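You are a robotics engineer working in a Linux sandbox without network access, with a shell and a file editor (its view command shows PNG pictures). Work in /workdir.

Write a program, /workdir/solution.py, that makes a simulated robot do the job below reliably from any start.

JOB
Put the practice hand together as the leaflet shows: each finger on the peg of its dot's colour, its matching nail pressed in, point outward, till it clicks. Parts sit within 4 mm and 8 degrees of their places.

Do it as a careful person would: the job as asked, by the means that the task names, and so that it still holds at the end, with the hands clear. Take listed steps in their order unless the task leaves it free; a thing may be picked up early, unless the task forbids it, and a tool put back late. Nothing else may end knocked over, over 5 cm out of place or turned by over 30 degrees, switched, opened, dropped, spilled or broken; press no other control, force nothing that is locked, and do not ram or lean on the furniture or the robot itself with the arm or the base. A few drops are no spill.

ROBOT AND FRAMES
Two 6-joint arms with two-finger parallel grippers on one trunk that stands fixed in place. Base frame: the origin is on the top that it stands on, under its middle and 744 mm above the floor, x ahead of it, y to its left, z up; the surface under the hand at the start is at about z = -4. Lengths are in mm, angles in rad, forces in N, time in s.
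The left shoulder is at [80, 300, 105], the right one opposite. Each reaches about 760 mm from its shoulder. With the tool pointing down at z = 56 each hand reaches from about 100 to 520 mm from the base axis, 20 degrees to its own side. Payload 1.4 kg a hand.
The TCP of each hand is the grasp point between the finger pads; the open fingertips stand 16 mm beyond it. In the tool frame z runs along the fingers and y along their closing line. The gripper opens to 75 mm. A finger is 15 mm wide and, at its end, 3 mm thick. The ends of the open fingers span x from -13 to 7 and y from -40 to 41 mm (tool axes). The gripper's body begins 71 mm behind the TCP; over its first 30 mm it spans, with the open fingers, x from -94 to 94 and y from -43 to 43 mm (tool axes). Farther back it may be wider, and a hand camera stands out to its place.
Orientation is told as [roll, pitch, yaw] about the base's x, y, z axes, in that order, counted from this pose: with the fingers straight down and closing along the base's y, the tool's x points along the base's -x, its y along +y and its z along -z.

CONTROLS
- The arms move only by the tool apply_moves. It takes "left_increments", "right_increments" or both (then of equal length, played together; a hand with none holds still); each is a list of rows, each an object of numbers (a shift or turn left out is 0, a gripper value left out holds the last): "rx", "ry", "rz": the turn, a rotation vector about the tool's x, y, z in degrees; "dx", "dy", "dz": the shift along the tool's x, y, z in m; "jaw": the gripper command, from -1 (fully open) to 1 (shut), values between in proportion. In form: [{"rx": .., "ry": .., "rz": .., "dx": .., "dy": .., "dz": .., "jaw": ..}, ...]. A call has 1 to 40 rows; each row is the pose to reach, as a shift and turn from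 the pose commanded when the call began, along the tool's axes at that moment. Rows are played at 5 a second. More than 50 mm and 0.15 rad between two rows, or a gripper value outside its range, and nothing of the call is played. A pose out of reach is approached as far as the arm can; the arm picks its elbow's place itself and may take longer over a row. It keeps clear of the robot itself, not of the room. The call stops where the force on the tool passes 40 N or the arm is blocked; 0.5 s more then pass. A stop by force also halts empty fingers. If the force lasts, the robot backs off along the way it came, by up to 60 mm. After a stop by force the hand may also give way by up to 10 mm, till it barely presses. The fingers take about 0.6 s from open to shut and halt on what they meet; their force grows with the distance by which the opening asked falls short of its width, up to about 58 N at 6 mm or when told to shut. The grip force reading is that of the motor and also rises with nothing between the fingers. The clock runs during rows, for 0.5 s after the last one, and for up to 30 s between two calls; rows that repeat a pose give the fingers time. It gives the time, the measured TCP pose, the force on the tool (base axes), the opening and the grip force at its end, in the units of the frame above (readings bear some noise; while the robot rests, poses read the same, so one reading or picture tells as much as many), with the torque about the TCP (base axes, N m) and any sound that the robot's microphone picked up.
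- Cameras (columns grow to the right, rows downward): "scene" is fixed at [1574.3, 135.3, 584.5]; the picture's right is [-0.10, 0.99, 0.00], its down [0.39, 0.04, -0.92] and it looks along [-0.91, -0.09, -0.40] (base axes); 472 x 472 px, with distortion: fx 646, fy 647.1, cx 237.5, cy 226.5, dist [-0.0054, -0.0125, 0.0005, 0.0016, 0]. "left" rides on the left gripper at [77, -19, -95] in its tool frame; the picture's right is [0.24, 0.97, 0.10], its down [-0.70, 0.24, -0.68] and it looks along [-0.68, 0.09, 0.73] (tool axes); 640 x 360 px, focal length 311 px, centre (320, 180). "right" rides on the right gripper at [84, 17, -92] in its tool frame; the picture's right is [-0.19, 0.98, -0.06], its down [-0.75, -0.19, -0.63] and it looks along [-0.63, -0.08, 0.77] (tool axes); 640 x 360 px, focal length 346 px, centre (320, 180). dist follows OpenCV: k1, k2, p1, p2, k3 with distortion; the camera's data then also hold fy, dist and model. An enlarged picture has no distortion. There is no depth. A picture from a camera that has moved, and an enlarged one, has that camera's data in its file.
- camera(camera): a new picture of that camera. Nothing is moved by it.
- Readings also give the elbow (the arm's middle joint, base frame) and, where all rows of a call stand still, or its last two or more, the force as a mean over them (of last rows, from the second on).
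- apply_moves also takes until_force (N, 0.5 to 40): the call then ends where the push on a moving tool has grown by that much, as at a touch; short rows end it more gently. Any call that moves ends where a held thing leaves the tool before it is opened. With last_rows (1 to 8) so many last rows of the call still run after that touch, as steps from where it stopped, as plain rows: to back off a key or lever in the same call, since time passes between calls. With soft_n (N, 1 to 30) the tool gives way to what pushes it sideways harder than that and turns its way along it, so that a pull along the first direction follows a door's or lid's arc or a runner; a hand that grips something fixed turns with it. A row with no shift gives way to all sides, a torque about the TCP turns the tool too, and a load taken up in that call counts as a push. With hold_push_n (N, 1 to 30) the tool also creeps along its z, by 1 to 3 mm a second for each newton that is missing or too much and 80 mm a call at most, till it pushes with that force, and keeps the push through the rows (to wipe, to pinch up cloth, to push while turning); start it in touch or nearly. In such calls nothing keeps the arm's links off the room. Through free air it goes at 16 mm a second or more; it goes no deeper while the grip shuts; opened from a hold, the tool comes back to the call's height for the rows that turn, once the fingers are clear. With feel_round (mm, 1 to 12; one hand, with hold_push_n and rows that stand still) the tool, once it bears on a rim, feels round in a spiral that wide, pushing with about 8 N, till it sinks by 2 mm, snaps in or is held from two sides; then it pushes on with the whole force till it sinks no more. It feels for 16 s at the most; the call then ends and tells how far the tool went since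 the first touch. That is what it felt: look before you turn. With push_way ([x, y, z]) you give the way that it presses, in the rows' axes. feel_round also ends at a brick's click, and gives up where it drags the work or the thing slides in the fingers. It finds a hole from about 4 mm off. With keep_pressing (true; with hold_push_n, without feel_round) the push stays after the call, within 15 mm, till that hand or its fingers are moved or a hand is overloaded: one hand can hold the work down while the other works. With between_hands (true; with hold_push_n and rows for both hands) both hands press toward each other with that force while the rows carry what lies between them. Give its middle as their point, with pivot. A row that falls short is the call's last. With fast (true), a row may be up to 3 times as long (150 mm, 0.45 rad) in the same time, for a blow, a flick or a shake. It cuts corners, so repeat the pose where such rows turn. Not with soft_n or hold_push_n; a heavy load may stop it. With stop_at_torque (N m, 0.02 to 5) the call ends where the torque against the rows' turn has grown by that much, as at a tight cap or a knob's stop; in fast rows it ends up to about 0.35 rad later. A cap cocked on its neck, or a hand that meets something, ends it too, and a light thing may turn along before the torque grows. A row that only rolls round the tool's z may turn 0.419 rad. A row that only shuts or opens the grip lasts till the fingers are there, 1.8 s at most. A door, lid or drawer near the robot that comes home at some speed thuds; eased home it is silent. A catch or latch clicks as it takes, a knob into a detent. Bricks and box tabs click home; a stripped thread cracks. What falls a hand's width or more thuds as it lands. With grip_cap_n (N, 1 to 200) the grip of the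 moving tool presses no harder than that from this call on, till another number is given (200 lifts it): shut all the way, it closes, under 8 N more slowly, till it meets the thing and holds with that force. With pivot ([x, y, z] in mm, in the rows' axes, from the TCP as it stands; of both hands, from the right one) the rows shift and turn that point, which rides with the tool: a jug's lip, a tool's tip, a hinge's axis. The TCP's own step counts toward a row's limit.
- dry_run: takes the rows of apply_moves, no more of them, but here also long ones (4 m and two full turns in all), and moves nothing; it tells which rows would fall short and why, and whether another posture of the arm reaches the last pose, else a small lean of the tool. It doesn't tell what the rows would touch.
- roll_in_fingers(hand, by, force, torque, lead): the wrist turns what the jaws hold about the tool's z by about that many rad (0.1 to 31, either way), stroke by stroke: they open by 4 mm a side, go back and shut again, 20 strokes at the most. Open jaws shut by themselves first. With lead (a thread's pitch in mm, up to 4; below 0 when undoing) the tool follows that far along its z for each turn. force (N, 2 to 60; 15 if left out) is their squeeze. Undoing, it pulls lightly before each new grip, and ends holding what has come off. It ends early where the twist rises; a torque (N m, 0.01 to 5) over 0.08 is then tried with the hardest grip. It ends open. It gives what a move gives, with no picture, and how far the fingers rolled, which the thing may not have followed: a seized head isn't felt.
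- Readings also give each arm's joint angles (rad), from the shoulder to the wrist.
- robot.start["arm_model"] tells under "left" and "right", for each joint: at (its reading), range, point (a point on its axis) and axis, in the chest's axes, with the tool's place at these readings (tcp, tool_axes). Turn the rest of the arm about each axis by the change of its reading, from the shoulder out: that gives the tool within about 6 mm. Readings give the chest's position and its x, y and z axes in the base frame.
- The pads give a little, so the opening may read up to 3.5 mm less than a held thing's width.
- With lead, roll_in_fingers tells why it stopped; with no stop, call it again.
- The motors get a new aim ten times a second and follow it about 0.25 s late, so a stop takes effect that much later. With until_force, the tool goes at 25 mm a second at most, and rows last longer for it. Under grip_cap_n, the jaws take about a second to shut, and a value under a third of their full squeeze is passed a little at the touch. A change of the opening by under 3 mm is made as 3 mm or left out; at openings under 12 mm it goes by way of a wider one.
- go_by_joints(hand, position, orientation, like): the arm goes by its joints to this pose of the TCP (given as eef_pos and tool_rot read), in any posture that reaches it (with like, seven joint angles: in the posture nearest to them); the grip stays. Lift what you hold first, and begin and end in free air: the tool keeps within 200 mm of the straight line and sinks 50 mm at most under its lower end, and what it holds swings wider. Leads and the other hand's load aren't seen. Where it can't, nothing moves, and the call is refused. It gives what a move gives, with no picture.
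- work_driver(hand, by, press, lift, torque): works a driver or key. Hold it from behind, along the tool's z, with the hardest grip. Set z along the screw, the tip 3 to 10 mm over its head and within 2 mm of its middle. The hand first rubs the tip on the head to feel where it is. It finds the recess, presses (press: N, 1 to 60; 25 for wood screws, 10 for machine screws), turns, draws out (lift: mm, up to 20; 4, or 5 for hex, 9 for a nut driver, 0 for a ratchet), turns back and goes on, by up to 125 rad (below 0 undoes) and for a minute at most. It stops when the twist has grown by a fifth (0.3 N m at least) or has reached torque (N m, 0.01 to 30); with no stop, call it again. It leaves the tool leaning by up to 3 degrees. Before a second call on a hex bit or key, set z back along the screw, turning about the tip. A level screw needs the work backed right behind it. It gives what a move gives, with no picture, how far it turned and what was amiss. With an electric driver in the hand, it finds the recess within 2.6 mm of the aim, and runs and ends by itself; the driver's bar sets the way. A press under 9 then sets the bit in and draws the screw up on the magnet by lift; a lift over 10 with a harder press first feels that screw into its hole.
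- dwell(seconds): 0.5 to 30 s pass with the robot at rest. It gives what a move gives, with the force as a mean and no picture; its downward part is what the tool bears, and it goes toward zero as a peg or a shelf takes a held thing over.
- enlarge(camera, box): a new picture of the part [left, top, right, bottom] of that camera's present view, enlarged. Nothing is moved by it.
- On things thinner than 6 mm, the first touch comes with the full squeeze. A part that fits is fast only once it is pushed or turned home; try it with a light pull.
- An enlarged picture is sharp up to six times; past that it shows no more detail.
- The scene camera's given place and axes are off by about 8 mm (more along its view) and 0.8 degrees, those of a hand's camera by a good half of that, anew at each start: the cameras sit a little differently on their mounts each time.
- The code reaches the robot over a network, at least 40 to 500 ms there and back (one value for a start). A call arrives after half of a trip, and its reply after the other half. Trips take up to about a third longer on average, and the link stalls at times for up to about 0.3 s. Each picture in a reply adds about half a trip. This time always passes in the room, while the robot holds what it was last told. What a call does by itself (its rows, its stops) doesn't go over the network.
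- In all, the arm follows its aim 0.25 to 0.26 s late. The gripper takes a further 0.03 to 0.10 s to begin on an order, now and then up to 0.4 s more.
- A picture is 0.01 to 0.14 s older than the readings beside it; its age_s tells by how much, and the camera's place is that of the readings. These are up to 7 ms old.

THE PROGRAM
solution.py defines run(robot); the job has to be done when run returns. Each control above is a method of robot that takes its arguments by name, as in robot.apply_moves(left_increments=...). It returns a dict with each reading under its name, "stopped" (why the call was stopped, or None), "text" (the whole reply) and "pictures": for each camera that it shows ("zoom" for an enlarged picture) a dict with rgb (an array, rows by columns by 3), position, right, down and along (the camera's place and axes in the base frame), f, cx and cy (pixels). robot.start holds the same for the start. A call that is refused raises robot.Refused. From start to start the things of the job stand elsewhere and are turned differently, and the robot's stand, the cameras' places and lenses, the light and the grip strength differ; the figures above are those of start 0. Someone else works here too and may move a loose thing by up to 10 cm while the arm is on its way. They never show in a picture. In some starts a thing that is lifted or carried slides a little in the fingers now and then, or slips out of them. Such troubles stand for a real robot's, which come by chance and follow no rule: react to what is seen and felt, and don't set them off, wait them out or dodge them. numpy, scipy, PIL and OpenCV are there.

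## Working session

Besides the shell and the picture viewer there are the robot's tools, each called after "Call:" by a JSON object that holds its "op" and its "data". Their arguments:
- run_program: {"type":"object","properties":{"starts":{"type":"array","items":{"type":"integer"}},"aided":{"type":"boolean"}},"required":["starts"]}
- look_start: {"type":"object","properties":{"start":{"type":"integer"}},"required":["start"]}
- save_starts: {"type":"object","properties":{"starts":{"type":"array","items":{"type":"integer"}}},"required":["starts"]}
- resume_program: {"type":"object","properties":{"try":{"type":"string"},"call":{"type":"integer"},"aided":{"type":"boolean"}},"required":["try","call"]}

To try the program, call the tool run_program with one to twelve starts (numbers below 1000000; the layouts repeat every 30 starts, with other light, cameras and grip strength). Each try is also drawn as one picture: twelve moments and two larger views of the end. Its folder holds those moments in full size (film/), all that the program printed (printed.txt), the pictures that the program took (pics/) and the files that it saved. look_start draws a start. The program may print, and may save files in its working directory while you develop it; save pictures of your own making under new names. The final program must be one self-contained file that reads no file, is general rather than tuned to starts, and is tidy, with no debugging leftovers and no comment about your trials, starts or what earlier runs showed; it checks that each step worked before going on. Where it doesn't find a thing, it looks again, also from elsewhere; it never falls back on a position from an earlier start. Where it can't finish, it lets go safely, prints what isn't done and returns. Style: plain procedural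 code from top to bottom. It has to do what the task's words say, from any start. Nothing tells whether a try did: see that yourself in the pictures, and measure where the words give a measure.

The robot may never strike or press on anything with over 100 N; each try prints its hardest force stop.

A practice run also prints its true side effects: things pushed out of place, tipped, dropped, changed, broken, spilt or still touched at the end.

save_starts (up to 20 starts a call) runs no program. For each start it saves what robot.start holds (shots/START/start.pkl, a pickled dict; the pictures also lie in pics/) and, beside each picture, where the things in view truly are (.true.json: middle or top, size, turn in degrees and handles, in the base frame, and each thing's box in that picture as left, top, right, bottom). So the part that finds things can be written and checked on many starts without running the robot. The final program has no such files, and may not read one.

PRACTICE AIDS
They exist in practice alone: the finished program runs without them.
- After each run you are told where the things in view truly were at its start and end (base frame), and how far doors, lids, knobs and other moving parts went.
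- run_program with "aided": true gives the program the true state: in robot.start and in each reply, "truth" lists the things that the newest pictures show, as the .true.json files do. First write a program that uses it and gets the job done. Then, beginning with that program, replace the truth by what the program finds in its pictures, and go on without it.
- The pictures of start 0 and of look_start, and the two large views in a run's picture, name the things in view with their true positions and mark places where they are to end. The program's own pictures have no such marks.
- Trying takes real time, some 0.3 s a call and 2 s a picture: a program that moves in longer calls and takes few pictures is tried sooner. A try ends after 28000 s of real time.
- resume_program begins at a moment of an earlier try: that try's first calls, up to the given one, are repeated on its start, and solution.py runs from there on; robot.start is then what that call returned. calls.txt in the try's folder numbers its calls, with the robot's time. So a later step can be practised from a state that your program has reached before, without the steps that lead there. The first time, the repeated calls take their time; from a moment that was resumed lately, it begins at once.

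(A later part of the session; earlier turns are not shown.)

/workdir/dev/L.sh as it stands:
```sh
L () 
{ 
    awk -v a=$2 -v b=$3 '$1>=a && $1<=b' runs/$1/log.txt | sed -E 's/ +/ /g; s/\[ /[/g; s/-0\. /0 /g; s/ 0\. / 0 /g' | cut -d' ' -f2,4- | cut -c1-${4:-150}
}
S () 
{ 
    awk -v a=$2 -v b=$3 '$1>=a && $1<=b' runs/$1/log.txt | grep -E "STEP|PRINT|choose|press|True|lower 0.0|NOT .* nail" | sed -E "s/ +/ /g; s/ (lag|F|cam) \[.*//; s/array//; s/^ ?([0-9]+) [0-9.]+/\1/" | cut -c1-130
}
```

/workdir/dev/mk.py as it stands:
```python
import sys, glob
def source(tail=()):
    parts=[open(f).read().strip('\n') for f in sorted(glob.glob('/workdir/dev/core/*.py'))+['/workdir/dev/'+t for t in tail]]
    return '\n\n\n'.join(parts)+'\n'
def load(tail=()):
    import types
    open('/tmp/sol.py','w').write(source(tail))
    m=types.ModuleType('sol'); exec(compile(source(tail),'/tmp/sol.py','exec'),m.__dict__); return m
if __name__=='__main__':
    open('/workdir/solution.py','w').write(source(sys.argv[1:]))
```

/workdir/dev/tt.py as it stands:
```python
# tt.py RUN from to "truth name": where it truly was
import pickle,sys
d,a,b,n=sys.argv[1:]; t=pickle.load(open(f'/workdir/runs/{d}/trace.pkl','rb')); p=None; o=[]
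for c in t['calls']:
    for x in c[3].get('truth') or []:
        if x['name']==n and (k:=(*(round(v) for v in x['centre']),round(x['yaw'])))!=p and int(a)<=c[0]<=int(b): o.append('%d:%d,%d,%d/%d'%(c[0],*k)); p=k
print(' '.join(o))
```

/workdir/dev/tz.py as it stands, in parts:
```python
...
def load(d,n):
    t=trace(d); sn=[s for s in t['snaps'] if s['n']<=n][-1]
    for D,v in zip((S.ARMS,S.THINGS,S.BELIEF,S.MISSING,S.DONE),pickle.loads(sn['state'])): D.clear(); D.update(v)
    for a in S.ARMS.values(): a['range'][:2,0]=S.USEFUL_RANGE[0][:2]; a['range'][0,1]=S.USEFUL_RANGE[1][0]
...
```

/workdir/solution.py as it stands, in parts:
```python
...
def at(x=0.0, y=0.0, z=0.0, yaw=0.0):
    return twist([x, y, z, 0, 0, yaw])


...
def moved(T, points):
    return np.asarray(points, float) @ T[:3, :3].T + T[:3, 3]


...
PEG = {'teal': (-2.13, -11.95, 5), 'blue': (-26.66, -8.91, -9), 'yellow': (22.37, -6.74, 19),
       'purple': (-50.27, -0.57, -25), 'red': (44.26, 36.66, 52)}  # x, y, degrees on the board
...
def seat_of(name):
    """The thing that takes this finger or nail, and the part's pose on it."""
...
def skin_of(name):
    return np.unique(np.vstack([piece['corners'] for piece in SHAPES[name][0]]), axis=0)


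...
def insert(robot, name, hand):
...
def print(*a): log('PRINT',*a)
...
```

```bash
cd /workdir && . dev/L.sh; F='measure . (bob|hoh|lel|tef|blf|yef|puf|ref|ten|bln|yen|pun|rir|lel):[0-9]+ (cam|NOT)'; L 037_start212 514 560 140 | grep -v -E "$F" | head -24;  L 037_start216 478 492 140 | grep -v -E "$F"; echo; L 037_start206 438 545 140 | grep -v -E "$F" | head -48; python3 dev/tt.py 037_start206 430 740 "blue false nail"; L 037_start205 146 153 100
```

```text
517 lower 6.0 +1 [0.3 -0.1 -1. ] [0 -0.1 0.3] lag [-3. -8. 6. -6. 2. 3.]
518 press 0 1.3 [-0.4 -0.1 1.3] [-0.2 -0.1 0.1] F [0.8, 1.4, 1.8] 13.3 rel [0.1 -0.4 1.4 0.1 0.2 -0.1]
519 press 4 0.7 [0. -0.7 0.7] [-0.3 -0.2 0.1] F [-0.7, -0.4, 3.0] 13.3 rel [0.6 0.2 0.7 0.2 0.3 -0.1]
520 press 11 -0.4 [0.4 -1.4 -0.4] [-0.1 -0.4 0.1] F [-0.3, 0.3, 9.8] 13.3 rel [1.2 0.7 -0.4 0.4 0.1 -0.1]
521 press 18 -1.5 [0.2 -1.6 -1.5] [0. -0.4 0.1] F [-0.9, -0.2, 16.1] 13.3 rel [1.6 0.6 -1.5 0.4 0 -0.1]
522 TEXT ['heard: snap'] None
522 press 24 -3.1 [-0.2 -2.7 -3.1] [0.4 -0.3 -0.2] F [-0.3, 0.3, 22.1] 13.1 snap rel [2.8 0.5 -3. 0.3 -0.4 0.2]
523 TEXT ['heard: pop'] None
523 press 2 1.3 [-0.1 -0.8 1.3] [-0.1 0.1 -0.1] F [-3.8, -3.4, 0.4] 13.3 pop rel [0.7 0.1 1.3 -0.1 0.1 0.1]
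528 measure r bln:95 bob:99 blf:91 yef:89 ref:92 tef:100 puf:96 ten:98 cam [0. 0 0.1] [0.1 0.1 1.5 0.6 -0.7 -0.4]
528 PRINT the blue nail is not home yet
528 STEP push_home blue nail right [0.12 0.05 1.47 0.01 0.01 0.01]
533 measure r bln:92 bob:99 blf:100 yef:98 tef:100 puf:100 ten:83 cam [0.1 -0.2 0.3] [-0.1 -0.1 0.2 -0.3 0.7 -0.2]
539 lower 18.0 +0 [0 -0.3 0.5] [-0.1 -0.2 0 ] lag [3. 6. 4. -10. -9. 1.]
544 lower 0.0 +0 [0.3 -0.3 0.5] [0.2 0.2 -0.1] lag [1. 8. -1. -3. 0 2.]
546 press 0 1.6 [0.1 0.1 1.6] [0.5 0.2 0.3] F [-1.2, -2.4, 0.8] 13.1 rel [-0.2 0.1 1.6 0.2 0.6 -0.2]
547 press 4 0.5 [-0.9 0.4 0.5] [0.2 -0.1 0 ] F [-0.1, 0.6, 5.9] 13.1 rel [-0.2 -1. 0.5 -0.1 0.2 0.1]
548 press 11 -0.7 [-1.5 -0.2 -0.7] [-0.1 -0.3 -0.1] F [-1.2, -1.9, 12.3] 13.1 rel [0.5 -1.5 -0.7 -0.3 -0.1 0.1]
549 TEXT ['heard: snap'] None
549 press 18 -2.5 [-2.4 -1.5 -2.4] [-0.6 -0.5 -0.1] F [-0.5, -1.0, 18.7] 13.3 snap rel [2.1 -2.2 -2.4 -0.5 -0.6 0 ]
550 press 2 -0.1 [0.3 -0.2 -0.1] [-0.1 0.1 0.1] F [-0.2, -1.7, 2.2] 13.3 rel [0.2 0.3 -0.1 0.1 0 -0.1]
555 measure r bln:92 bob:100 blf:100 yef:93 tef:100 puf:99 ten:78 cam [-0.1 0 0.2] [-0.1 0.1 0.5 0.1 0.6 0.6]
555 SEATED blue nail [-0.1 0.1 0.5 0.1 0.6 0.6] 2
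555 STEP pick yellow nail right [0. -2.4 6.9] p8 r0 k0 t holder
480 lower 5.6 +0 [0.2 -0.2 1.1] [0 -0.1 0.2] lag [-2. -4. 5. -7. 2. -2.]
481 press 0 1.7 [0.6 0.4 1.7] [-0.3 -0.3 0.3] F [0.2, 1.2, 1.2] 12.2 rel [-0.6 0.5 1.7 0.3 0.3 -0.3]
482 press 4 0.9 [1.3 0 0.9] [-0.3 -0.4 0.3] F [-1.2, -1.5, 4.0] 12.2 rel [-0.4 1.3 0.9 0.4 0.3 -0.3]
483 press 11 -0.5 [1.4 -0.4 -0.5] [-0.1 -0.5 0.2] F [0.5, 1.7, 10.8] 12.2 rel [0 1.5 -0.5 0.5 0.1 -0.2]
484 press 18 -1.3 [0.7 -0.6 -1.3] [0 -0.6 0.2] F [0.8, 0.5, 16.5] 12.2 rel [0.4 0.9 -1.3 0.5 0 -0.2]
485 TEXT ['heard: snap'] None
485 press 24 -2.7 [1.6 -1.8 -2.7] [0.2 -0.6 0.2] F [-1.9, -1.3, 21.2] 12.2 snap rel [1.3 2. -2.7 0.6 -0.2 -0.2]
486 TEXT ['heard: pop'] None
486 press 2 1.1 [0.7 0.3 1.1] [-0.4 -0.1 0.2] F [0.4, 0.9, 2.5] 12.2 pop rel [-0.6 0.6 1.1 0.1 0.4 -0.2]
491 measure r bln:97 bob:98 blf:99 tef:100 yef:92 puf:97 ref:97 ten:96 cam [0 -0.1 0.1] [0.2 0 1.1 0.6 0 -2.8]
491 PRINT the blue nail is not home yet
491 STEP push_home blue nail right [0.19 0.02 1.04 0.01 0 0.05]

439 lower 5.8 +0 [0.1 -0.1 0.8] [0. 0 -0.] lag [2. -16. 20. -15. -2. -6.]
440 press 0 2.7 [0.5 0.8 2.7] [-0.4 0 0 ] F [1.6, 2.4, 1.4] 12.5 rel [-1. 0.3 2.7 0 0.4 0 ]
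441 press 4 1.5 [-0.1 -0.3 1.5] [-0.2 -0.3 0.2] F [-1.3, -2.4, 3.1] 12.5 rel [0.3 0 1.5 0.3 0.2 -0.3]
442 press 11 0.1 [-0.1 -1.2 0.1] [0.2 -0.3 0.2] F [-1.3, -1.0, 9.1] 12.5 rel [1.3 0.3 0.1 0.2 -0.2 -0.3]
443 press 18 -1.7 [-1.5 -1.7 -1.7] [0.5 -0.5 0.1] F [0.2, -0.5, 16.8] 12.5 rel [2.1 -0.9 -1.7 0.5 -0.5 -0.2]
444 press 24 -4.3 [-1.6 -4.4 -4.4] [1.1 -0.4 0.1] F [-1.1, -0.6, 21.3] 12.5 rel [4.8 -0.3 -4.3 0.4 -1.1 -0.2]
445 press 29 -8.8 [-3. -5.2 -8.9] [1.7 -0.2 0 ] F [-0.9, -0.9, 24.2] 12.5 rel [6.1 -1.4 -8.8 0.2 -1.7 0 ]
446 press 34 -11.5 [-2.3 -6.6 -11.5] [2.1 -0.2 0 ] F [-0.6, 1.3, 29.7] 12.5 rel [7.3 -0.4 -11.5 0.2 -2.1 0 ]
448 press 2 2.1 [0.6 0 2.1] [-0.3 -0.4 0.2] F [1.8, 2.2, 2.1] 12.5 rel [-0.2 0.6 2.1 0.3 0.3 -0.2]
453 measure r bln:96 bob:98 tef:96 blf:98 yef:89 puf:93 ten:97 cam [0. -0.1 -0.1] [0.3 0.2 1. 0.4 0.4 -0.9]
453 PRINT the blue nail is not home yet
453 STEP push_home blue nail left [0.31 0.21 0.98 0.01 0.01 0.02]
458 measure l bln:95 bob:99 tef:99 ref:85 blf:99 yef:93 puf:97 ten:94 cam [0.1 0 -0.1] [0 -0.2 0.3 -0.1 0.2 0 ]
464 lower 18.0 +0 [0.6 0.4 -0.1] [0. -0.2 -0.2] lag [-6. 4. 5. -1. 2. -4.]
469 lower 0.0 +0 [-0.7 0.1 0 ] [0.1 0.1 0.2] lag [-3. 7. 2. -3. 4. 0.]
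470 PRINT the jaws have missed the blue nail
471 STEP look_for blue nail 0
483 find l blue nail True bln:52 ('board', array([311., 150., 20., 12., -5., -109.]))
483 STEP push_home blue nail right [2.98 1.23 1. 0.18 0.1 0.06]
489 measure r bln:84 bob:100 tef:100 blf:100 yef:92 puf:96 ten:96 cam [0. -0.2 0 ] [0.3 -0.6 -0.1 -5.5 -0.9 -0.6]
495 lower 18.0 +0 [0.1 -0.3 -0.8] [0. -0.3 0.3] lag [5. -8. 9. -9. -9. -2.]
501 lower 0.0 +1 [0 -0.6 0.3] [0. 0.2 -0.1] lag [1. 3. 5. -8. 4. -1.]
502 PRINT the jaws have missed the blue nail
503 STEP look_for blue nail 0
516 find l blue nail True bln:19 ('blue finger', array([309., 150., 20., -4., -1., -112.]))
516 STEP push_home blue nail left [1.22 0.11 1.04 0.01 0.01 0.07]
520 measure l bln:87 bob:98 tef:94 ref:82 blf:76 yef:89 puf:97 ten:98 cam [-0.2 0.2 0.1] [0.1 0.1 -1. 0.8 0.3 -0.7]
526 lower 18.0 +0 [0.2 -0.3 -0.3] [-0.1 0 0.1] lag [6. 5. 2. -5. -7. -7.]
531 lower 0.0 +0 [0. 0.6 0 ] [-0.1 0 0.2] lag [-1. 6. 3. -6. 0 1.]
533 press 0 0.1 [0.7 0 0.1] [0 -0.2 0.1] F [2.6, -0.1, 1.3] 12.3 rel [-0.2 0.7 0.1 0.2 0.1 -0.1]
534 press 4 -0.9 [-0.1 0.3 -1. ] [0.1 -0.2 0.1] F [0.1, -0.2, 6.1] 12.3 rel [-0.3 -0.2 -0.9 0.2 0 -0.2]
535 press 11 -1.5 [-1. 0.5 -1.5] [-0.2 0.1 0.1] F [-0.8, 0.5, 10.2] 12.3 rel [-0.3 -1.1 -1.5 -0.1 0.2 0 ]
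536 press 18 -3.3 [-3. 1.5 -3.3] [-0.2 0.6 0.2] F [-0.1, 0.6, 16.5] 12.3 rel [-0.5 -3.4 -3.3 -0.6 0.2 -0.2]
537 press 24 -7.9 [-6.1 3.1 -7.8] [-0.4 1.7 0.4] F [-0.4, -0.5, 20.5] 12.3 rel [-1.2 -7. -7.9 -1.7 0.5 -0.2]
538 TEXT ['heard: snap'] None
538 press 29 -8.7 [-7.7 3.3 -8.6] [-0.1 2. 0.4] F [1.1, -0.9, 24.3] 12.3 snap rel [-0.9 -8.6 -8.7 -2. 0.3 -0.3]
540 press 2 -1.1 [-0.4 0.5 -1.1] [-0.3 0.2 0.3] F [-0.8, 0.5, 3.7] 12.3 rel [-0.4 -0.5 -1.1 -0.2 0.4 -0.1]
545 measure l bln:100 bob:98 tef:99 ref:65 blf:98 yef:77 puf:97 ten:91 cam [0 0 -0.1] [-0.2 -0.1 0.4 0.3 0.3 0.2]
545 SEATED blue nail [-0.2 -0.1 0.4 0.3 0.3 0.2] 2
545 STEP look_for yellow nail 0
430:308,146,60/-106 433:308,146,31/-106 434:309,146,31/-107 437:308,146,26/-107 438:308,146,24/-107 439:309,146,24/-107 440:309,147,20/-107 444:309,147,19/-107 446:308,147,19/-107 448:308,147,20/-107 449:308,146,19/-107 470:309,149,17/-109 502:310,151,17/-115 532:311,152,18/-115 533:311,151,18/-109 535:311,151,17/-109 538:310,151,17/-110 539:310,151,17/-109 541:310,151,18/-109
149 measure l bob:82 cam [0.4 -0.5 0.1] [0. 0.1 0 0 0. 0 ]
149 measure l lel:67 cam [0. 0 -0.] [0.1 0.1 0 0 0 0 ]
149 measure l tef:98 cam [0. -0.3 0 ] [0.1 0.1 0 0 0. 0 ]
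149 measure l blf:99 cam [-0.2 0.2 -0.1] [0 0 0 0 0 0.]
149 STEP pick teal finger left [0. -13.1 3.8] p0 r0 k0 t None
```

```bash
cd /workdir && for f in $(grep -l "heard.*pop" runs/*/log.txt); do awk -v f=$f '/STEP/{s=$4" "$5" "$6} /heard: .*snap/{sn=$1} /heard: .*pop/{print f, $1, "lastsnap", sn, s}' $f; done | sed 's,runs/,,; s,/log.txt,,' | tail -30; grep -h "heard" runs/*/log.txt | grep -o "heard: [a-z ,]*" | sort | uniq -c; . dev/L.sh; L 037_start205 149 172 120 | tail -14
```

```text
013_start20 307 lastsnap 306 
015_start20 492 lastsnap 491 
015_start5 431 lastsnap 430 
022_start79 417 lastsnap 416 insert teal nail
022_start87 701 lastsnap 700 insert teal nail
023_start106 619 lastsnap 618 insert teal nail
028_start180 655 lastsnap 654 insert yellow nail
037_start212 523 lastsnap 522 insert blue nail
037_start216 486 lastsnap 485 insert blue nail
      9 heard: pop
    563 heard: snap
      8 heard: thud
149 measure l lel:67 cam [0. 0 -0.] [0.1 0.1 0 0 0 0 ]
149 measure l tef:98 cam [0. -0.3 0 ] [0.1 0.1 0 0 0. 0 ]
149 measure l blf:99 cam [-0.2 0.2 -0.1] [0 0 0 0 0 0.]
149 STEP pick teal finger left [0. -13.1 3.8] p0 r0 k0 t None
154 measure l tef:100 cam [0. -0.1 0 ] [0.4 0.3 0 0 0 -0.2]
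157 lower 18.0 +0 [-0.9 1.1 -0.1] [0.1 -0.2 -0.1] lag [-4. 8. 1. -6. 8. -1.]
159 measure l tef:100 cam [0.1 0.1 0 ] [0.1 -0.4 0 0 0 0.1]
162 lower 0.0 +0 [0.8 -1.2 -0.7] [-0.1 0.2 0.2] lag [0. 7. 1. -1. 3. -0.]
166 measure l tef:83 cam [0. 0 -0.] [-0.8 0.1 0.5 0.3 -0.7 -0.4]
166 STEP insert teal finger left [-0.1 -12.6 2.1] p0 r0 k0 t
169 measure l tef:73 cam [0. 0 -0.] [-0.1 -0.3 0.2 -0.4 0.3 0.1]
171 measure l tef:72 bob:3 cam [0. 0 -0.] [0 -0.1 0.1 -0.2 0.1 0 ]
171 PRINT the board is not where it was
172 STEP look_for board 0
```

```bash
cd /workdir && cp -r dev/core dev/core_v10 && python3 dev/mk.py && python3 -m py_compile solution.py && wc solution.py && awk 'length>120' solution.py | wc -l; grep -n -i -E "truth|pickle|open\(|start [0-9]|trial|debug|earlier|todo" solution.py; grep -n "print(" solution.py; md5sum solution.py; cp solution.py dev/final_v10.py
```

```text
 1865 12127 90393 solution.py
0
1793:        print(setback)
1861:        print('Not done: the hands are not clear.')
1863:        print('Not done:', ', '.join(name for name in PARTS if name not in DONE))
1865:        print('The practice hand is together.')
f88f872be06387cac9637b23dbd0b9bc  solution.py
```

Call:
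{"op": "run_program", "data": {"starts": [300,301,302,303,304,305,306,307,308,309], "aided": false}}

```text
start 300: the program ran to its end; ended at 997 s after 831 calls; force stops 0; side effects: none; picture: runs/038_start300/film.png
truly, at the start (base frame, mm): practice hand board middle [409.0, 93.0, 21.0], turned 30.0 degrees; practice thumb middle [602.0, -81.0, 5.0], turned 118.0 degrees; practice index finger middle [396.0, -149.0, 5.0], turned 17.0 degrees; practice middle finger middle [763.0, -98.0, 5.0], turned 114.0 degrees; practice ring finger middle [588.0, -211.0, 5.0], turned -71.0 degrees; practice little finger middle [715.0, -202.0, 5.0], turned 18.0 degrees; red false nail middle [174.0, -19.0, 13.0], turned 173.0 degrees; yellow false nail middle [165.0, -87.0, 13.0], turned 173.0 degrees; teal false nail middle [182.0, 48.0, 13.0], turned 173.0 degrees; blue false nail middle [126.0, -48.0, 13.0], turned 173.0 degrees; purple false nail middle [134.0, 20.0, 13.0], turned 173.0 degrees; leaflet middle [444.0, -374.0, 123.0], turned 175.0 degrees; nail holder middle [151.0, -21.0, 4.0], turned 173.0 degrees
truly, at the end (base frame, mm): practice hand board middle [409.0, 93.0, 21.0], turned 30.0 degrees; practice thumb middle [446.0, 141.0, 17.0], turned 81.0 degrees; practice index finger middle [451.0, 81.0, 17.0], turned 50.0 degrees; practice middle finger middle [431.0, 55.0, 17.0], turned 34.0 degrees; practice ring finger middle [401.0, 45.0, 17.0], turned 20.0 degrees; practice little finger middle [370.0, 48.0, 17.0], turned 6.0 degrees; red false nail middle [474.0, 136.0, 18.0], turned 81.0 degrees; yellow false nail middle [478.0, 57.0, 18.0], turned 49.0 degrees; teal false nail middle [454.0, 20.0, 18.0],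 turned 34.0 degrees; blue false nail middle [414.0, 9.0, 18.0], turned 19.0 degrees; purple false nail middle [373.0, 19.0, 18.0], turned 6.0 degrees; leaflet middle [444.0, -374.0, 123.0], turned 175.0 degrees
the teal nail is not home yet
the purple nail is not home yet
The practice hand is together.

start 301: the program ran to its end; ended at 641 s after 613 calls; force stops 0; side effects: none; picture: runs/038_start301/film.png
truly, at the start (base frame, mm): practice hand board middle [323.0, 25.0, 24.0], turned -92.0 degrees; practice thumb middle [188.0, 319.0, 9.0], turned 69.0 degrees; practice index finger middle [315.0, 185.0, 9.0], turned 72.0 degrees; practice middle finger middle [372.0, 407.0, 9.0], turned 89.0 degrees; practice ring finger middle [360.0, 289.0, 9.0], turned 36.0 degrees; practice little finger middle [180.0, 185.0, 9.0], turned -107.0 degrees; yellow false nail middle [356.0, -247.0, 16.0], turned -130.0 degrees; nail holder middle [292.0, -222.0, 8.0], turned -130.0 degrees; leaflet middle [584.0, -81.0, 127.0], turned -88.0 degrees
truly, at the end (base frame, mm): practice hand board middle [323.0, 25.0, 24.0], turned -92.0 degrees; practice thumb middle [344.0, -33.0, 20.0], turned -41.0 degrees; practice index finger middle [289.0, -4.0, 20.0], turned -75.0 degrees; practice middle finger middle [278.0, 27.0, 20.0], turned -90.0 degrees; practice ring finger middle [285.0, 56.0, 20.0], turned -101.0 degrees; practice little finger middle [306.0, 83.0, 20.0], turned -118.0 degrees; red false nail middle [326.0, -54.0, 22.0], turned -40.0 degrees; yellow false nail middle [254.0, -13.0, 22.0], turned -74.0 degrees; teal false nail middle [236.0, 27.0, 22.0], turned -89.0 degrees; blue false nail middle [247.0, 64.0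, 22.0], turned -102.0 degrees; purple false nail middle [279.0, 97.0, 22.0], turned -117.0 degrees; nail holder middle [290.0, -224.0, 8.0], turned -130.0 degrees
The practice hand is together.

start 302: the program ran to its end; ended at 770 s after 725 calls; force stops 0; side effects: none; picture: runs/038_start302/film.png
truly, at the start (base frame, mm): practice hand board middle [376.0, 13.0, 17.0], turned -94.0 degrees; practice thumb middle [443.0, 220.0, 1.0], turned -177.0 degrees; practice index finger middle [136.0, 211.0, 1.0], turned -87.0 degrees; practice middle finger middle [293.0, 371.0, 1.0], turned -59.0 degrees; practice ring finger middle [303.0, 215.0, 1.0], turned 166.0 degrees; practice little finger middle [468.0, 412.0, 1.0], turned 157.0 degrees; red false nail middle [405.0, -166.0, 9.0], turned -103.0 degrees; yellow false nail middle [475.0, -183.0, 9.0], turned -103.0 degrees; teal false nail middle [335.0, -150.0, 9.0], turned -103.0 degrees; blue false nail middle [430.0, -220.0, 9.0], turned -103.0 degrees; purple false nail middle [360.0, -203.0, 9.0], turned -103.0 degrees; nail holder middle [404.0, -190.0, 0.0], turned -103.0 degrees; leaflet middle [648.0, 17.0, 123.0], turned -91.0 degrees
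truly, at the end (base frame, mm): practice hand board middle [376.0, 13.0, 17.0], turned -94.0 degrees; practice thumb middle [397.0, -49.0, 13.0], turned -40.0 degrees; practice index finger middle [340.0, -18.0, 13.0], turned -73.0 degrees; practice middle finger middle [329.0, 15.0, 13.0], turned -89.0 degrees; practice ring finger middle [338.0, 46.0, 13.0], turned -102.0 degrees; practice little finger middle [360.0, 73.0, 13.0], turned -119.0 degrees; red false nail middle [378.0, -71.0, 15.0], turned -41.0 degrees; yellow false nail middle [304.0, -29.0, 15.0], turned -73.0 degrees; teal false nail middle [285.0, 15.0, 15.0], turned -90.0 degrees; blue false nail middle [299.0, 55.0, 15.0], turned -103.0 degrees; purple false nail middle [333.0, 88.0, 15.0], turned -118.0 degrees; nail holder middle [402.0, -189.0, 0.0], turned -103.0 degrees
the purple nail is not home yet
The practice hand is together.

start 303: the program ran to its end; ended at 817 s after 712 calls; force stops 0; side effects: none; picture: runs/038_start303/film.png
truly, at the start (base frame, mm): practice hand board middle [375.0, -111.0, 22.0], turned -13.0 degrees; practice thumb middle [552.0, -222.0, 7.0], turned 123.0 degrees; practice index finger middle [518.0, 117.0, 7.0], turned 27.0 degrees; practice middle finger middle [510.0, 3.0, 7.0], turned 73.0 degrees; practice ring finger middle [587.0, -119.0, 7.0], turned 57.0 degrees; practice little finger middle [677.0, -226.0, 7.0], turned -176.0 degrees; red false nail middle [183.0, -77.0, 14.0], turned -168.0 degrees; yellow false nail middle [197.0, -144.0, 14.0], turned -168.0 degrees; teal false nail middle [169.0, -9.0, 14.0], turned -168.0 degrees; blue false nail middle [146.0, -120.0, 14.0], turned -168.0 degrees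; purple false nail middle [132.0, -52.0, 14.0], turned -168.0 degrees; leaflet middle [424.0, -371.0, 121.0], turned 173.0 degrees; nail holder middle [162.0, -86.0, 6.0], turned -168.0 degrees
truly, at the end (base frame, mm): practice hand board middle [376.0, -111.0, 22.0], turned -13.0 degrees; practice thumb middle [437.0, -101.0, 18.0], turned 39.0 degrees; practice index finger middle [398.0, -149.0, 18.0], turned 6.0 degrees; practice middle finger middle [366.0, -154.0, 18.0], turned -9.0 degrees; practice ring finger middle [338.0, -141.0, 18.0], turned -21.0 degrees; practice little finger middle [316.0, -116.0, 18.0], turned -39.0 degrees; red false nail middle [454.0, -123.0, 20.0], turned 39.0 degrees; yellow false nail middle [402.0, -186.0, 20.0], turned 5.0 degrees; teal false nail middle [359.0, -196.0, 20.0], turned -9.0 degrees; blue false nail middle [324.0, -178.0, 20.0], turned -22.0 degrees; purple false nail middle [298.0, -140.0, 20.0], turned -37.0 degrees; leaflet middle [424.0, -371.0, 121.0], turned 173.0 degrees
the yellow finger is not where it was
the purple finger is not where it was
The practice hand is together.

start 304: the program ran to its end; ended at 839 s after 630 calls; force stops 0; side effects: none; picture: runs/038_start304/film.png
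truly, at the start (base frame, mm): practice hand board middle [311.0, -25.0, 18.0], turned -88.0 degrees; practice thumb middle [120.0, 206.0, 1.0], turned 124.0 degrees; practice index finger middle [452.0, 256.0, 1.0], turned 160.0 degrees; practice middle finger middle [202.0, 315.0, 1.0], turned -95.0 degrees; practice ring finger middle [344.0, 143.0, 1.0], turned 37.0 degrees; practice little finger middle [479.0, 166.0, 1.0], turned 30.0 degrees; red false nail middle [341.0, -229.0, 9.0], turned -92.0 degrees; yellow false nail middle [413.0, -231.0, 9.0], turned -92.0 degrees; teal false nail middle [268.0, -226.0, 9.0], turned -92.0 degrees; blue false nail middle [375.0, -277.0, 9.0], turned -92.0 degrees; purple false nail middle [303.0, -275.0, 9.0], turned -92.0 degrees; nail holder middle [344.0, -252.0, 0.0], turned -92.0 degrees; leaflet middle [639.0, 7.0, 127.0], turned -90.0 degrees
truly, at the end (base frame, mm): practice hand board middle [311.0, -25.0, 18.0], turned -88.0 degrees; practice thumb middle [337.0, -84.0, 14.0], turned -38.0 degrees; practice index finger middle [277.0, -57.0, 14.0], turned -69.0 degrees; practice middle finger middle [264.0, -27.0, 13.0], turned -84.0 degrees; practice ring finger middle [270.0, 4.0, 14.0], turned -95.0 degrees; practice little finger middle [289.0, 34.0, 14.0], turned -113.0 degrees; red false nail middle [319.0, -107.0, 15.0], turned -37.0 degrees; yellow false nail middle [242.0, -71.0, 15.0], turned -70.0 degrees; teal false nail middle [220.0, -31.0, 15.0], turned -85.0 degrees; blue false nail middle [229.0, 8.0, 15.0], turned -95.0 degrees; purple false nail middle [260.0, 46.0, 15.0], turned -113.0 degrees; nail holder middle [342.0, -254.0, 0.0], turned -93.0 degrees
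the purple nail has not gone into its seat
The practice hand is together.

start 305: the program ran to its end; ended at 773 s after 577 calls; force stops 0; side effects: none; picture: runs/038_start305/film.png
truly, at the start (base frame, mm): practice hand board middle [382.0, -114.0, 17.0], turned -106.0 degrees; practice thumb middle [170.0, -80.0, 1.0], turned 39.0 degrees; practice index finger middle [328.0, 141.0, 1.0], turned -97.0 degrees; practice middle finger middle [502.0, 126.0, 1.0], turned -78.0 degrees; practice ring finger middle [230.0, 15.0, 1.0], turned 23.0 degrees; practice little finger middle [349.0, 206.0, 1.0], turned 17.0 degrees; red false nail middle [382.0, -288.0, 8.0], turned -121.0 degrees; yellow false nail middle [443.0, -325.0, 8.0], turned -121.0 degrees; teal false nail middle [321.0, -250.0, 8.0], turned -121.0 degrees; blue false nail middle [389.0, -346.0, 8.0], turned -121.0 degrees; purple false nail middle [328.0, -309.0, 8.0], turned -121.0 degrees; nail holder middle [374.0, -310.0, 0.0], turned -121.0 degrees; leaflet middle [623.0, -174.0, 117.0], turned -96.0 degrees
truly, at the end (base frame, mm): practice hand board middle [382.0, -114.0, 17.0], turned -106.0 degrees; practice thumb middle [389.0, -178.0, 13.0], turned -54.0 degrees; practice index finger middle [341.0, -135.0, 13.0], turned -88.0 degrees; practice middle finger middle [338.0, -102.0, 13.0], turned -101.0 degrees; practice ring finger middle [353.0, -73.0, 13.0], turned -115.0 degrees; practice little finger middle [379.0, -53.0, 13.0], turned -131.0 degrees; red false nail middle [366.0, -195.0, 14.0], turned -55.0 degrees; yellow false nail middle [303.0, -137.0, 14.0], turned -87.0 degrees; teal false nail middle [295.0, -94.0, 14.0],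 turned -102.0 degrees; blue false nail middle [317.0, -56.0, 14.0], turned -116.0 degrees; purple false nail middle [356.0, -32.0, 14.0], turned -131.0 degrees; nail holder middle [372.0, -311.0, 0.0], turned -121.0 degrees; leaflet middle [623.0, -174.0, 117.0], turned -96.0 degrees
The practice hand is together.

start 306: the program ran to its end; ended at 848 s after 668 calls; force stops 0; side effects: none; picture: runs/038_start306/film.png
truly, at the start (base frame, mm): practice hand board middle [387.0, 2.0, 21.0], turned -97.0 degrees; practice thumb middle [441.0, 357.0, 6.0], turned 9.0 degrees; practice index finger middle [328.0, 248.0, 6.0], turned 148.0 degrees; practice middle finger middle [445.0, 187.0, 6.0], turned 65.0 degrees; practice ring finger middle [368.0, 343.0, 6.0], turned 160.0 degrees; practice little finger middle [255.0, 247.0, 6.0], turned 138.0 degrees; red false nail middle [258.0, -187.0, 14.0], turned -87.0 degrees; yellow false nail middle [324.0, -183.0, 14.0], turned -87.0 degrees; teal false nail middle [191.0, -191.0, 14.0], turned -87.0 degrees; blue false nail middle [294.0, -228.0, 14.0], turned -87.0 degrees; purple false nail middle [227.0, -232.0, 14.0], turned -87.0 degrees; nail holder middle [263.0, -209.0, 6.0], turned -87.0 degrees; leaflet middle [636.0, -15.0, 140.0], turned -96.0 degrees
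truly, at the end (base frame, mm): practice hand board middle [386.0, 2.0, 21.0], turned -97.0 degrees; practice thumb middle [403.0, -56.0, 18.0], turned -45.0 degrees; practice index finger middle [352.0, -23.0, 18.0], turned -79.0 degrees; practice middle finger middle [344.0, 6.0, 18.0], turned -92.0 degrees; practice ring finger middle [353.0, 34.0, 18.0], turned -104.0 degrees; practice little finger middle [374.0, 58.0, 18.0], turned -122.0 degrees; red false nail middle [383.0, -75.0, 19.0], turned -45.0 degrees; yellow false nail middle [317.0, -30.0, 19.0], turned -78.0 degrees; teal false nail middle [303.0, 8.0, 19.0], turned -93.0 degrees; blue false nail middle [317.0, 43.0, 19.0], turned -105.0 degrees; purple false nail middle [350.0, 73.0, 19.0], turned -122.0 degrees; nail holder middle [259.0, -209.0, 6.0], turned -87.0 degrees
the blue nail has not gone into its seat
the purple nail is not home yet
The practice hand is together.

start 307: the program ran to its end; ended at 829 s after 660 calls; force stops 0; side effects: none; picture: runs/038_start307/film.png
truly, at the start (base frame, mm): practice hand board middle [311.0, 23.0, 19.0], turned 85.0 degrees; practice thumb middle [255.0, 230.0, 2.0], turned -135.0 degrees; practice index finger middle [476.0, 243.0, 2.0], turned 61.0 degrees; practice middle finger middle [316.0, 364.0, 2.0], turned 128.0 degrees; practice ring finger middle [357.0, 240.0, 2.0], turned 19.0 degrees; practice little finger middle [455.0, 154.0, 2.0], turned 65.0 degrees; red false nail middle [356.0, -184.0, 10.0], turned -117.0 degrees; yellow false nail middle [424.0, -219.0, 10.0], turned -117.0 degrees; teal false nail middle [289.0, -150.0, 10.0], turned -117.0 degrees; blue false nail middle [368.0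, -245.0, 10.0], turned -117.0 degrees; purple false nail middle [300.0, -211.0, 10.0], turned -117.0 degrees; nail holder middle [350.0, -209.0, 1.0], turned -117.0 degrees; leaflet middle [619.0, 14.0, 123.0], turned -97.0 degrees
truly, at the end (base frame, mm): practice hand board middle [311.0, 23.0, 19.0], turned 85.0 degrees; practice thumb middle [291.0, 88.0, 15.0], turned 137.0 degrees; practice index finger middle [350.0, 53.0, 15.0], turned 103.0 degrees; practice middle finger middle [360.0, 18.0, 15.0], turned 89.0 degrees; practice ring finger middle [350.0, -14.0, 15.0], turned 74.0 degrees; practice little finger middle [327.0, -41.0, 15.0], turned 60.0 degrees; red false nail middle [312.0, 110.0, 16.0], turned 137.0 degrees; yellow false nail middle [389.0, 62.0, 16.0], turned 104.0 degrees; teal false nail middle [406.0, 18.0, 16.0], turned 89.0 degrees; blue false nail middle [391.0, -26.0, 17.0], turned 74.0 degrees; purple false nail middle [355.0, -57.0, 16.0], turned 59.0 degrees; nail holder middle [348.0, -209.0, 1.0], turned -117.0 degrees
the teal finger has not gone into its seat
the teal nail is not home yet
The practice hand is together.

start 308: the program ran to its end; ended at 554 s after 565 calls; force stops 0; side effects: none; picture: runs/038_start308/film.png
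truly, at the start (base frame, mm): practice hand board middle [382.0, -48.0, 23.0], turned -86.0 degrees; practice thumb middle [217.0, -213.0, 6.0], turned -16.0 degrees; practice index finger middle [255.0, 186.0, 6.0], turned -94.0 degrees; practice middle finger middle [530.0, -32.0, 6.0], turned 10.0 degrees; practice ring finger middle [382.0, 313.0, 6.0], turned -149.0 degrees; practice little finger middle [350.0, 181.0, 6.0], turned 2.0 degrees; red false nail middle [436.0, -277.0, 14.0], turned -101.0 degrees; yellow false nail middle [512.0, -291.0, 14.0], turned -101.0 degrees; teal false nail middle [361.0, -262.0, 14.0], turned -101.0 degrees; blue false nail middle [465.0, -333.0, 14.0], turned -101.0 degrees; purple false nail middle [389.0, -319.0, 14.0], turned -101.0 degrees; nail holder middle [436.0, -302.0, 5.0], turned -101.0 degrees; leaflet middle [654.0, -74.0, 121.0], turned -86.0 degrees
truly, at the end (base frame, mm): practice hand board middle [382.0, -48.0, 23.0], turned -86.0 degrees; practice thumb middle [413.0, -110.0, 19.0], turned -34.0 degrees; practice index finger middle [348.0, -84.0, 19.0], turned -68.0 degrees; practice middle finger middle [332.0, -52.0, 19.0], turned -81.0 degrees; practice ring finger middle [337.0, -17.0, 19.0], turned -95.0 degrees; practice little finger middle [356.0, 14.0, 19.0], turned -112.0 degrees; red false nail middle [396.0, -135.0, 21.0], turned -35.0 degrees; yellow false nail middle [311.0, -99.0, 21.0], turned -67.0 degrees; teal false nail middle [286.0, -60.0, 21.0], turned -82.0 degrees; blue false nail middle [294.0, -13.0, 21.0], turned -96.0 degrees; purple false nail middle [326.0, 26.0, 21.0], turned -112.0 degrees; nail holder middle [435.0, -302.0, 5.0], turned -101.0 degrees
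The practice hand is together.

start 309: the program ran to its end; ended at 792 s after 698 calls; force stops 0; side effects: none; picture: runs/038_start309/film.png
truly, at the start (base frame, mm): practice hand board middle [315.0, -22.0, 24.0], turned -5.0 degrees; practice thumb middle [68.0, 86.0, 7.0], turned 168.0 degrees; practice index finger middle [344.0, 202.0, 7.0], turned 157.0 degrees; practice middle finger middle [97.0, -10.0, 7.0], turned -27.0 degrees; practice ring finger middle [247.0, 265.0, 7.0], turned -150.0 degrees; practice little finger middle [427.0, 303.0, 7.0], turned -43.0 degrees; red false nail middle [310.0, -235.0, 16.0], turned -71.0 degrees; yellow false nail middle [382.0, -211.0, 16.0], turned -71.0 degrees; teal false nail middle [238.0, -260.0, 16.0], turned -71.0 degrees; blue false nail middle [362.0, -270.0, 16.0], turned -71.0 degrees; purple false nail middle [290.0, -294.0, 16.0], turned -71.0 degrees; nail holder middle [323.0, -257.0, 7.0], turned -71.0 degrees; leaflet middle [584.0, -56.0, 140.0], turned -92.0 degrees
truly, at the end (base frame, mm): practice hand board middle [315.0, -22.0, 24.0], turned -5.0 degrees; practice thumb middle [380.0, -1.0, 20.0], turned 46.0 degrees; practice index finger middle [345.0, -60.0, 20.0], turned 14.0 degrees; practice middle finger middle [312.0, -71.0, 20.0], turned 1.0 degrees; practice ring finger middle [279.0, -61.0, 20.0], turned -13.0 degrees; practice little finger middle [251.0, -38.0, 20.0], turned -30.0 degrees; red false nail middle [401.0, -23.0, 22.0], turned 45.0 degrees; yellow false nail middle [354.0, -99.0, 22.0], turned 13.0 degrees; teal false nail middle [313.0, -117.0, 22.0], turned -1.0 degrees; blue false nail middle [270.0, -103.0, 22.0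], turned -14.0 degrees; purple false nail middle [235.0, -66.0, 22.0], turned -30.0 degrees; nail holder middle [321.0, -258.0, 7.0], turned -71.0 degrees
the red finger is not where it was
The practice hand is together.
```

```bash
cd /workdir && ls runs/038_start300 runs/038_start300/film | head -30 | tr '\n' ' '; echo; head -c 600 runs/038_start300/printed.txt; echo; tail -3 runs/038_start300/calls.txt | cut -c1-200; grep -c snap runs/038_start300/*.txt; ls runs/038_start300/pics | sort -n | tail -24 | tr '\n' ' '
```

```text
runs/038_start300: calls.txt film film.png pics printed.txt solution.py  runs/038_start300/film: 00_0s.png 01_47s.png 02_83s.png 03_111s.png 04_157s.png 05_228s.png 06_325s.png 07_448s.png 08_620s.png 09_725s.png 10_855s.png 11_997s.png 
the teal nail is not home yet
the purple nail is not home yet
The practice hand is together.

829 988.5 s enlarge
830 996.2 s apply_moves
831 997.3 s apply_moves
runs/038_start300/calls.txt:0
runs/038_start300/printed.txt:0
870_left.json 870_left.png 871_zoom.json 871_zoom.png 874_left.json 874_left.png 875_zoom.json 875_zoom.png 876_zoom.json 876_zoom.png 877_zoom.json 877_zoom.png 878_zoom.json 878_zoom.png 879_zoom.json 879_zoom.png 880_zoom.json 880_zoom.png 881_zoom.json 881_zoom.png 882_zoom.json 882_zoom.png 883_zoom.json 883_zoom.png 
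```

```bash
cd /workdir && cat > dev/verify.py <<'E'
# true end poses (board, thumb, index, middle, ring, little, then their nails: x y z yaw) against the seats
import sys,numpy as np
sys.path.insert(0,'/workdir/dev'); import mk; S=mk.load()
C=['red','yellow','teal','blue','purple']
def mid(n): s=S.skin_of(n); return (s.min(0)+s.max(0))/2
for line in sys.stdin:
    if not line.strip(): continue
    k,rest=line.split(':'); P=np.array([[float(v) for v in p.split()] if p.strip()!='-' else [np.nan]*4 for p in rest.split(',')])
    B=S.at(*P[0,:3],np.radians(P[0,3])); loc=S.moved(np.linalg.inv(B),P[1:,:3]); want=[];yaw=[]
    for kind in('finger','nail'):
        for c in C:
            T=S.seat_of(c+' finger')[1]; T=T@S.seat_of(c+' nail')[1] if kind=='nail' else T
            want.append(S.moved(T,mid(c+' '+kind))-[0,0,26.5]); yaw.append(S.PEG[c][2])
    want=np.array(want); ok=~np.isnan(loc[:,0]); s=(loc[ok,:2]*want[ok,:2]).sum()/(want[ok,:2]**2).sum()
    e=loc-s*want; a=(P[1:,3]-P[0,3]-yaw+180)%360-180
    print(k,'parts',ok.sum(),'size %.2f'%s,'worst %.1f mm'%np.nanmax(np.linalg.norm(e,axis=1)),'dz %.1f..%.1f'%(np.nanmin(e[:,2]),np.nanmax(e[:,2])),'worst turn %.0f deg'%np.nanmax(abs(a)))
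E
python3 dev/verify.py <<'E'
300: 409 93 21 30,446 141 17 81,451 81 17 50,431 55 17 34,401 45 17 20,370 48 17 6,474 136 18 81,478 57 18 49,454 20 18 34,414 9 18 19,373 19 18 6
301: 323 25 24 -92,344 -33 20 -41,289 -4 20 -75,278 27 20 -90,285 56 20 -101,306 83 20 -118,326 -54 22 -40,254 -13 22 -74,236 27 22 -89,247 64 22 -102,279 97 22 -117
302: 376 13 17 -94,397 -49 13 -40,340 -18 13 -73,329 15 13 -89,338 46 13 -102,360 73 13 -119,378 -71 15 -41,304 -29 15 -73,285 15 15 -90,299 55 15 -103,333 88 15 -118
303: 376 -111 22 -13,437 -101 18 39,398 -149 18 6,366 -154 18 -9,338 -141 18 -21,316 -116 18 -39,454 -123 20 39,402 -186 20 5,359 -196 20 -9,324 -178 20 -22,298 -140 20 -37
304: 311 -25 18 -88,337 -84 14 -38,277 -57 14 -69,264 -27 13 -84,270 4 14 -95,289 34 14 -113,319 -107 15 -37,242 -71 15 -70,220 -31 15 -85,229 8 15 -95,260 46 15 -113
305: 382 -114 17 -106,389 -178 13 -54,341 -135 13 -88,338 -102 13 -101,353 -73 13 -115,379 -53 13 -131,366 -195 14 -55,303 -137 14 -87,295 -94 14 -102,317 -56 14 -116,356 -32 14 -131
306: 386 2 21 -97,403 -56 18 -45,352 -23 18 -79,344 6 18 -92,353 34 18 -104,374 58 18 -122,383 -75 19 -45,317 -30 19 -78,303 8 19 -93,317 43 19 -105,350 73 19 -122
307: 311 23 19 85,291 88 15 137,350 53 15 103,360 18 15 89,350 -14 15 74,327 -41 15 60,312 110 16 137,389 62 16 104,406 18 16 89,391 -26 17 74,355 -57 16 59
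308: 382 -48 23 -86,413 -110 19 -34,348 -84 19 -68,332 -52 19 -81,337 -17 19 -95,356 14 19 -112,396 -135 21 -35,311 -99 21 -67,286 -60 21 -82,294 -13 21 -96,326 26 21 -112
309: 315 -22 24 -5,380 -1 20 46,345 -60 20 14,312 -71 20 1,279 -61 20 -13,251 -38 20 -30,401 -23 22 45,354 -99 22 13,313 -117 22 -1,270 -103 22 -14,235 -66 22 -30
E
cat > dev/ends.py <<'E'
import sys,glob,cv2,numpy as np
ims=[]
for d in sorted(sum((glob.glob(f'/workdir/runs/{b}_*') for b in sys.argv[1:]),[])):
    f=max((f for f in glob.glob(d+'/pics/*.png') if 'zoom' not in f),key=lambda f:int(f.split('/')[-1].split('_')[0]))
    im=cv2.imread(f)[:300,130:510].copy(); cv2.putText(im,d[-3:],(4,22),0,.7,(0,255,255),2); ims.append(im)
while len(ims)%4: ims.append(ims[0]*0)
cv2.imwrite('/workdir/pics/ends_%s.png'%sys.argv[1],np.vstack([np.hstack(ims[i:i+4]) for i in range(0,len(ims),4)]))
E
python3 dev/ends.py 038; md5sum solution.py
```

```text
300 parts 10 size 0.94 worst 2.1 mm dz -0.2..-0.2 worst turn 2 deg
301 parts 10 size 0.96 worst 3.6 mm dz -0.1..0.8 worst turn 3 deg
302 parts 10 size 1.00 worst 3.2 mm dz 0.0..0.9 worst turn 2 deg
303 parts 10 size 0.95 worst 2.2 mm dz -0.2..0.8 worst turn 1 deg
304 parts 10 size 1.00 worst 2.1 mm dz -1.0..0.0 worst turn 2 deg
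305 parts 10 size 0.98 worst 1.0 mm dz -0.1..-0.0 worst turn 1 deg
306 parts 10 size 0.91 worst 2.5 mm dz 0.7..0.7 worst turn 2 deg
307 parts 10 size 1.05 worst 2.3 mm dz 0.1..1.1 worst turn 2 deg
308 parts 10 size 1.06 worst 1.7 mm dz 0.3..1.1 worst turn 1 deg
309 parts 10 size 1.04 worst 2.3 mm dz 0.2..1.1 worst turn 2 deg
f88f872be06387cac9637b23dbd0b9bc  solution.py
```

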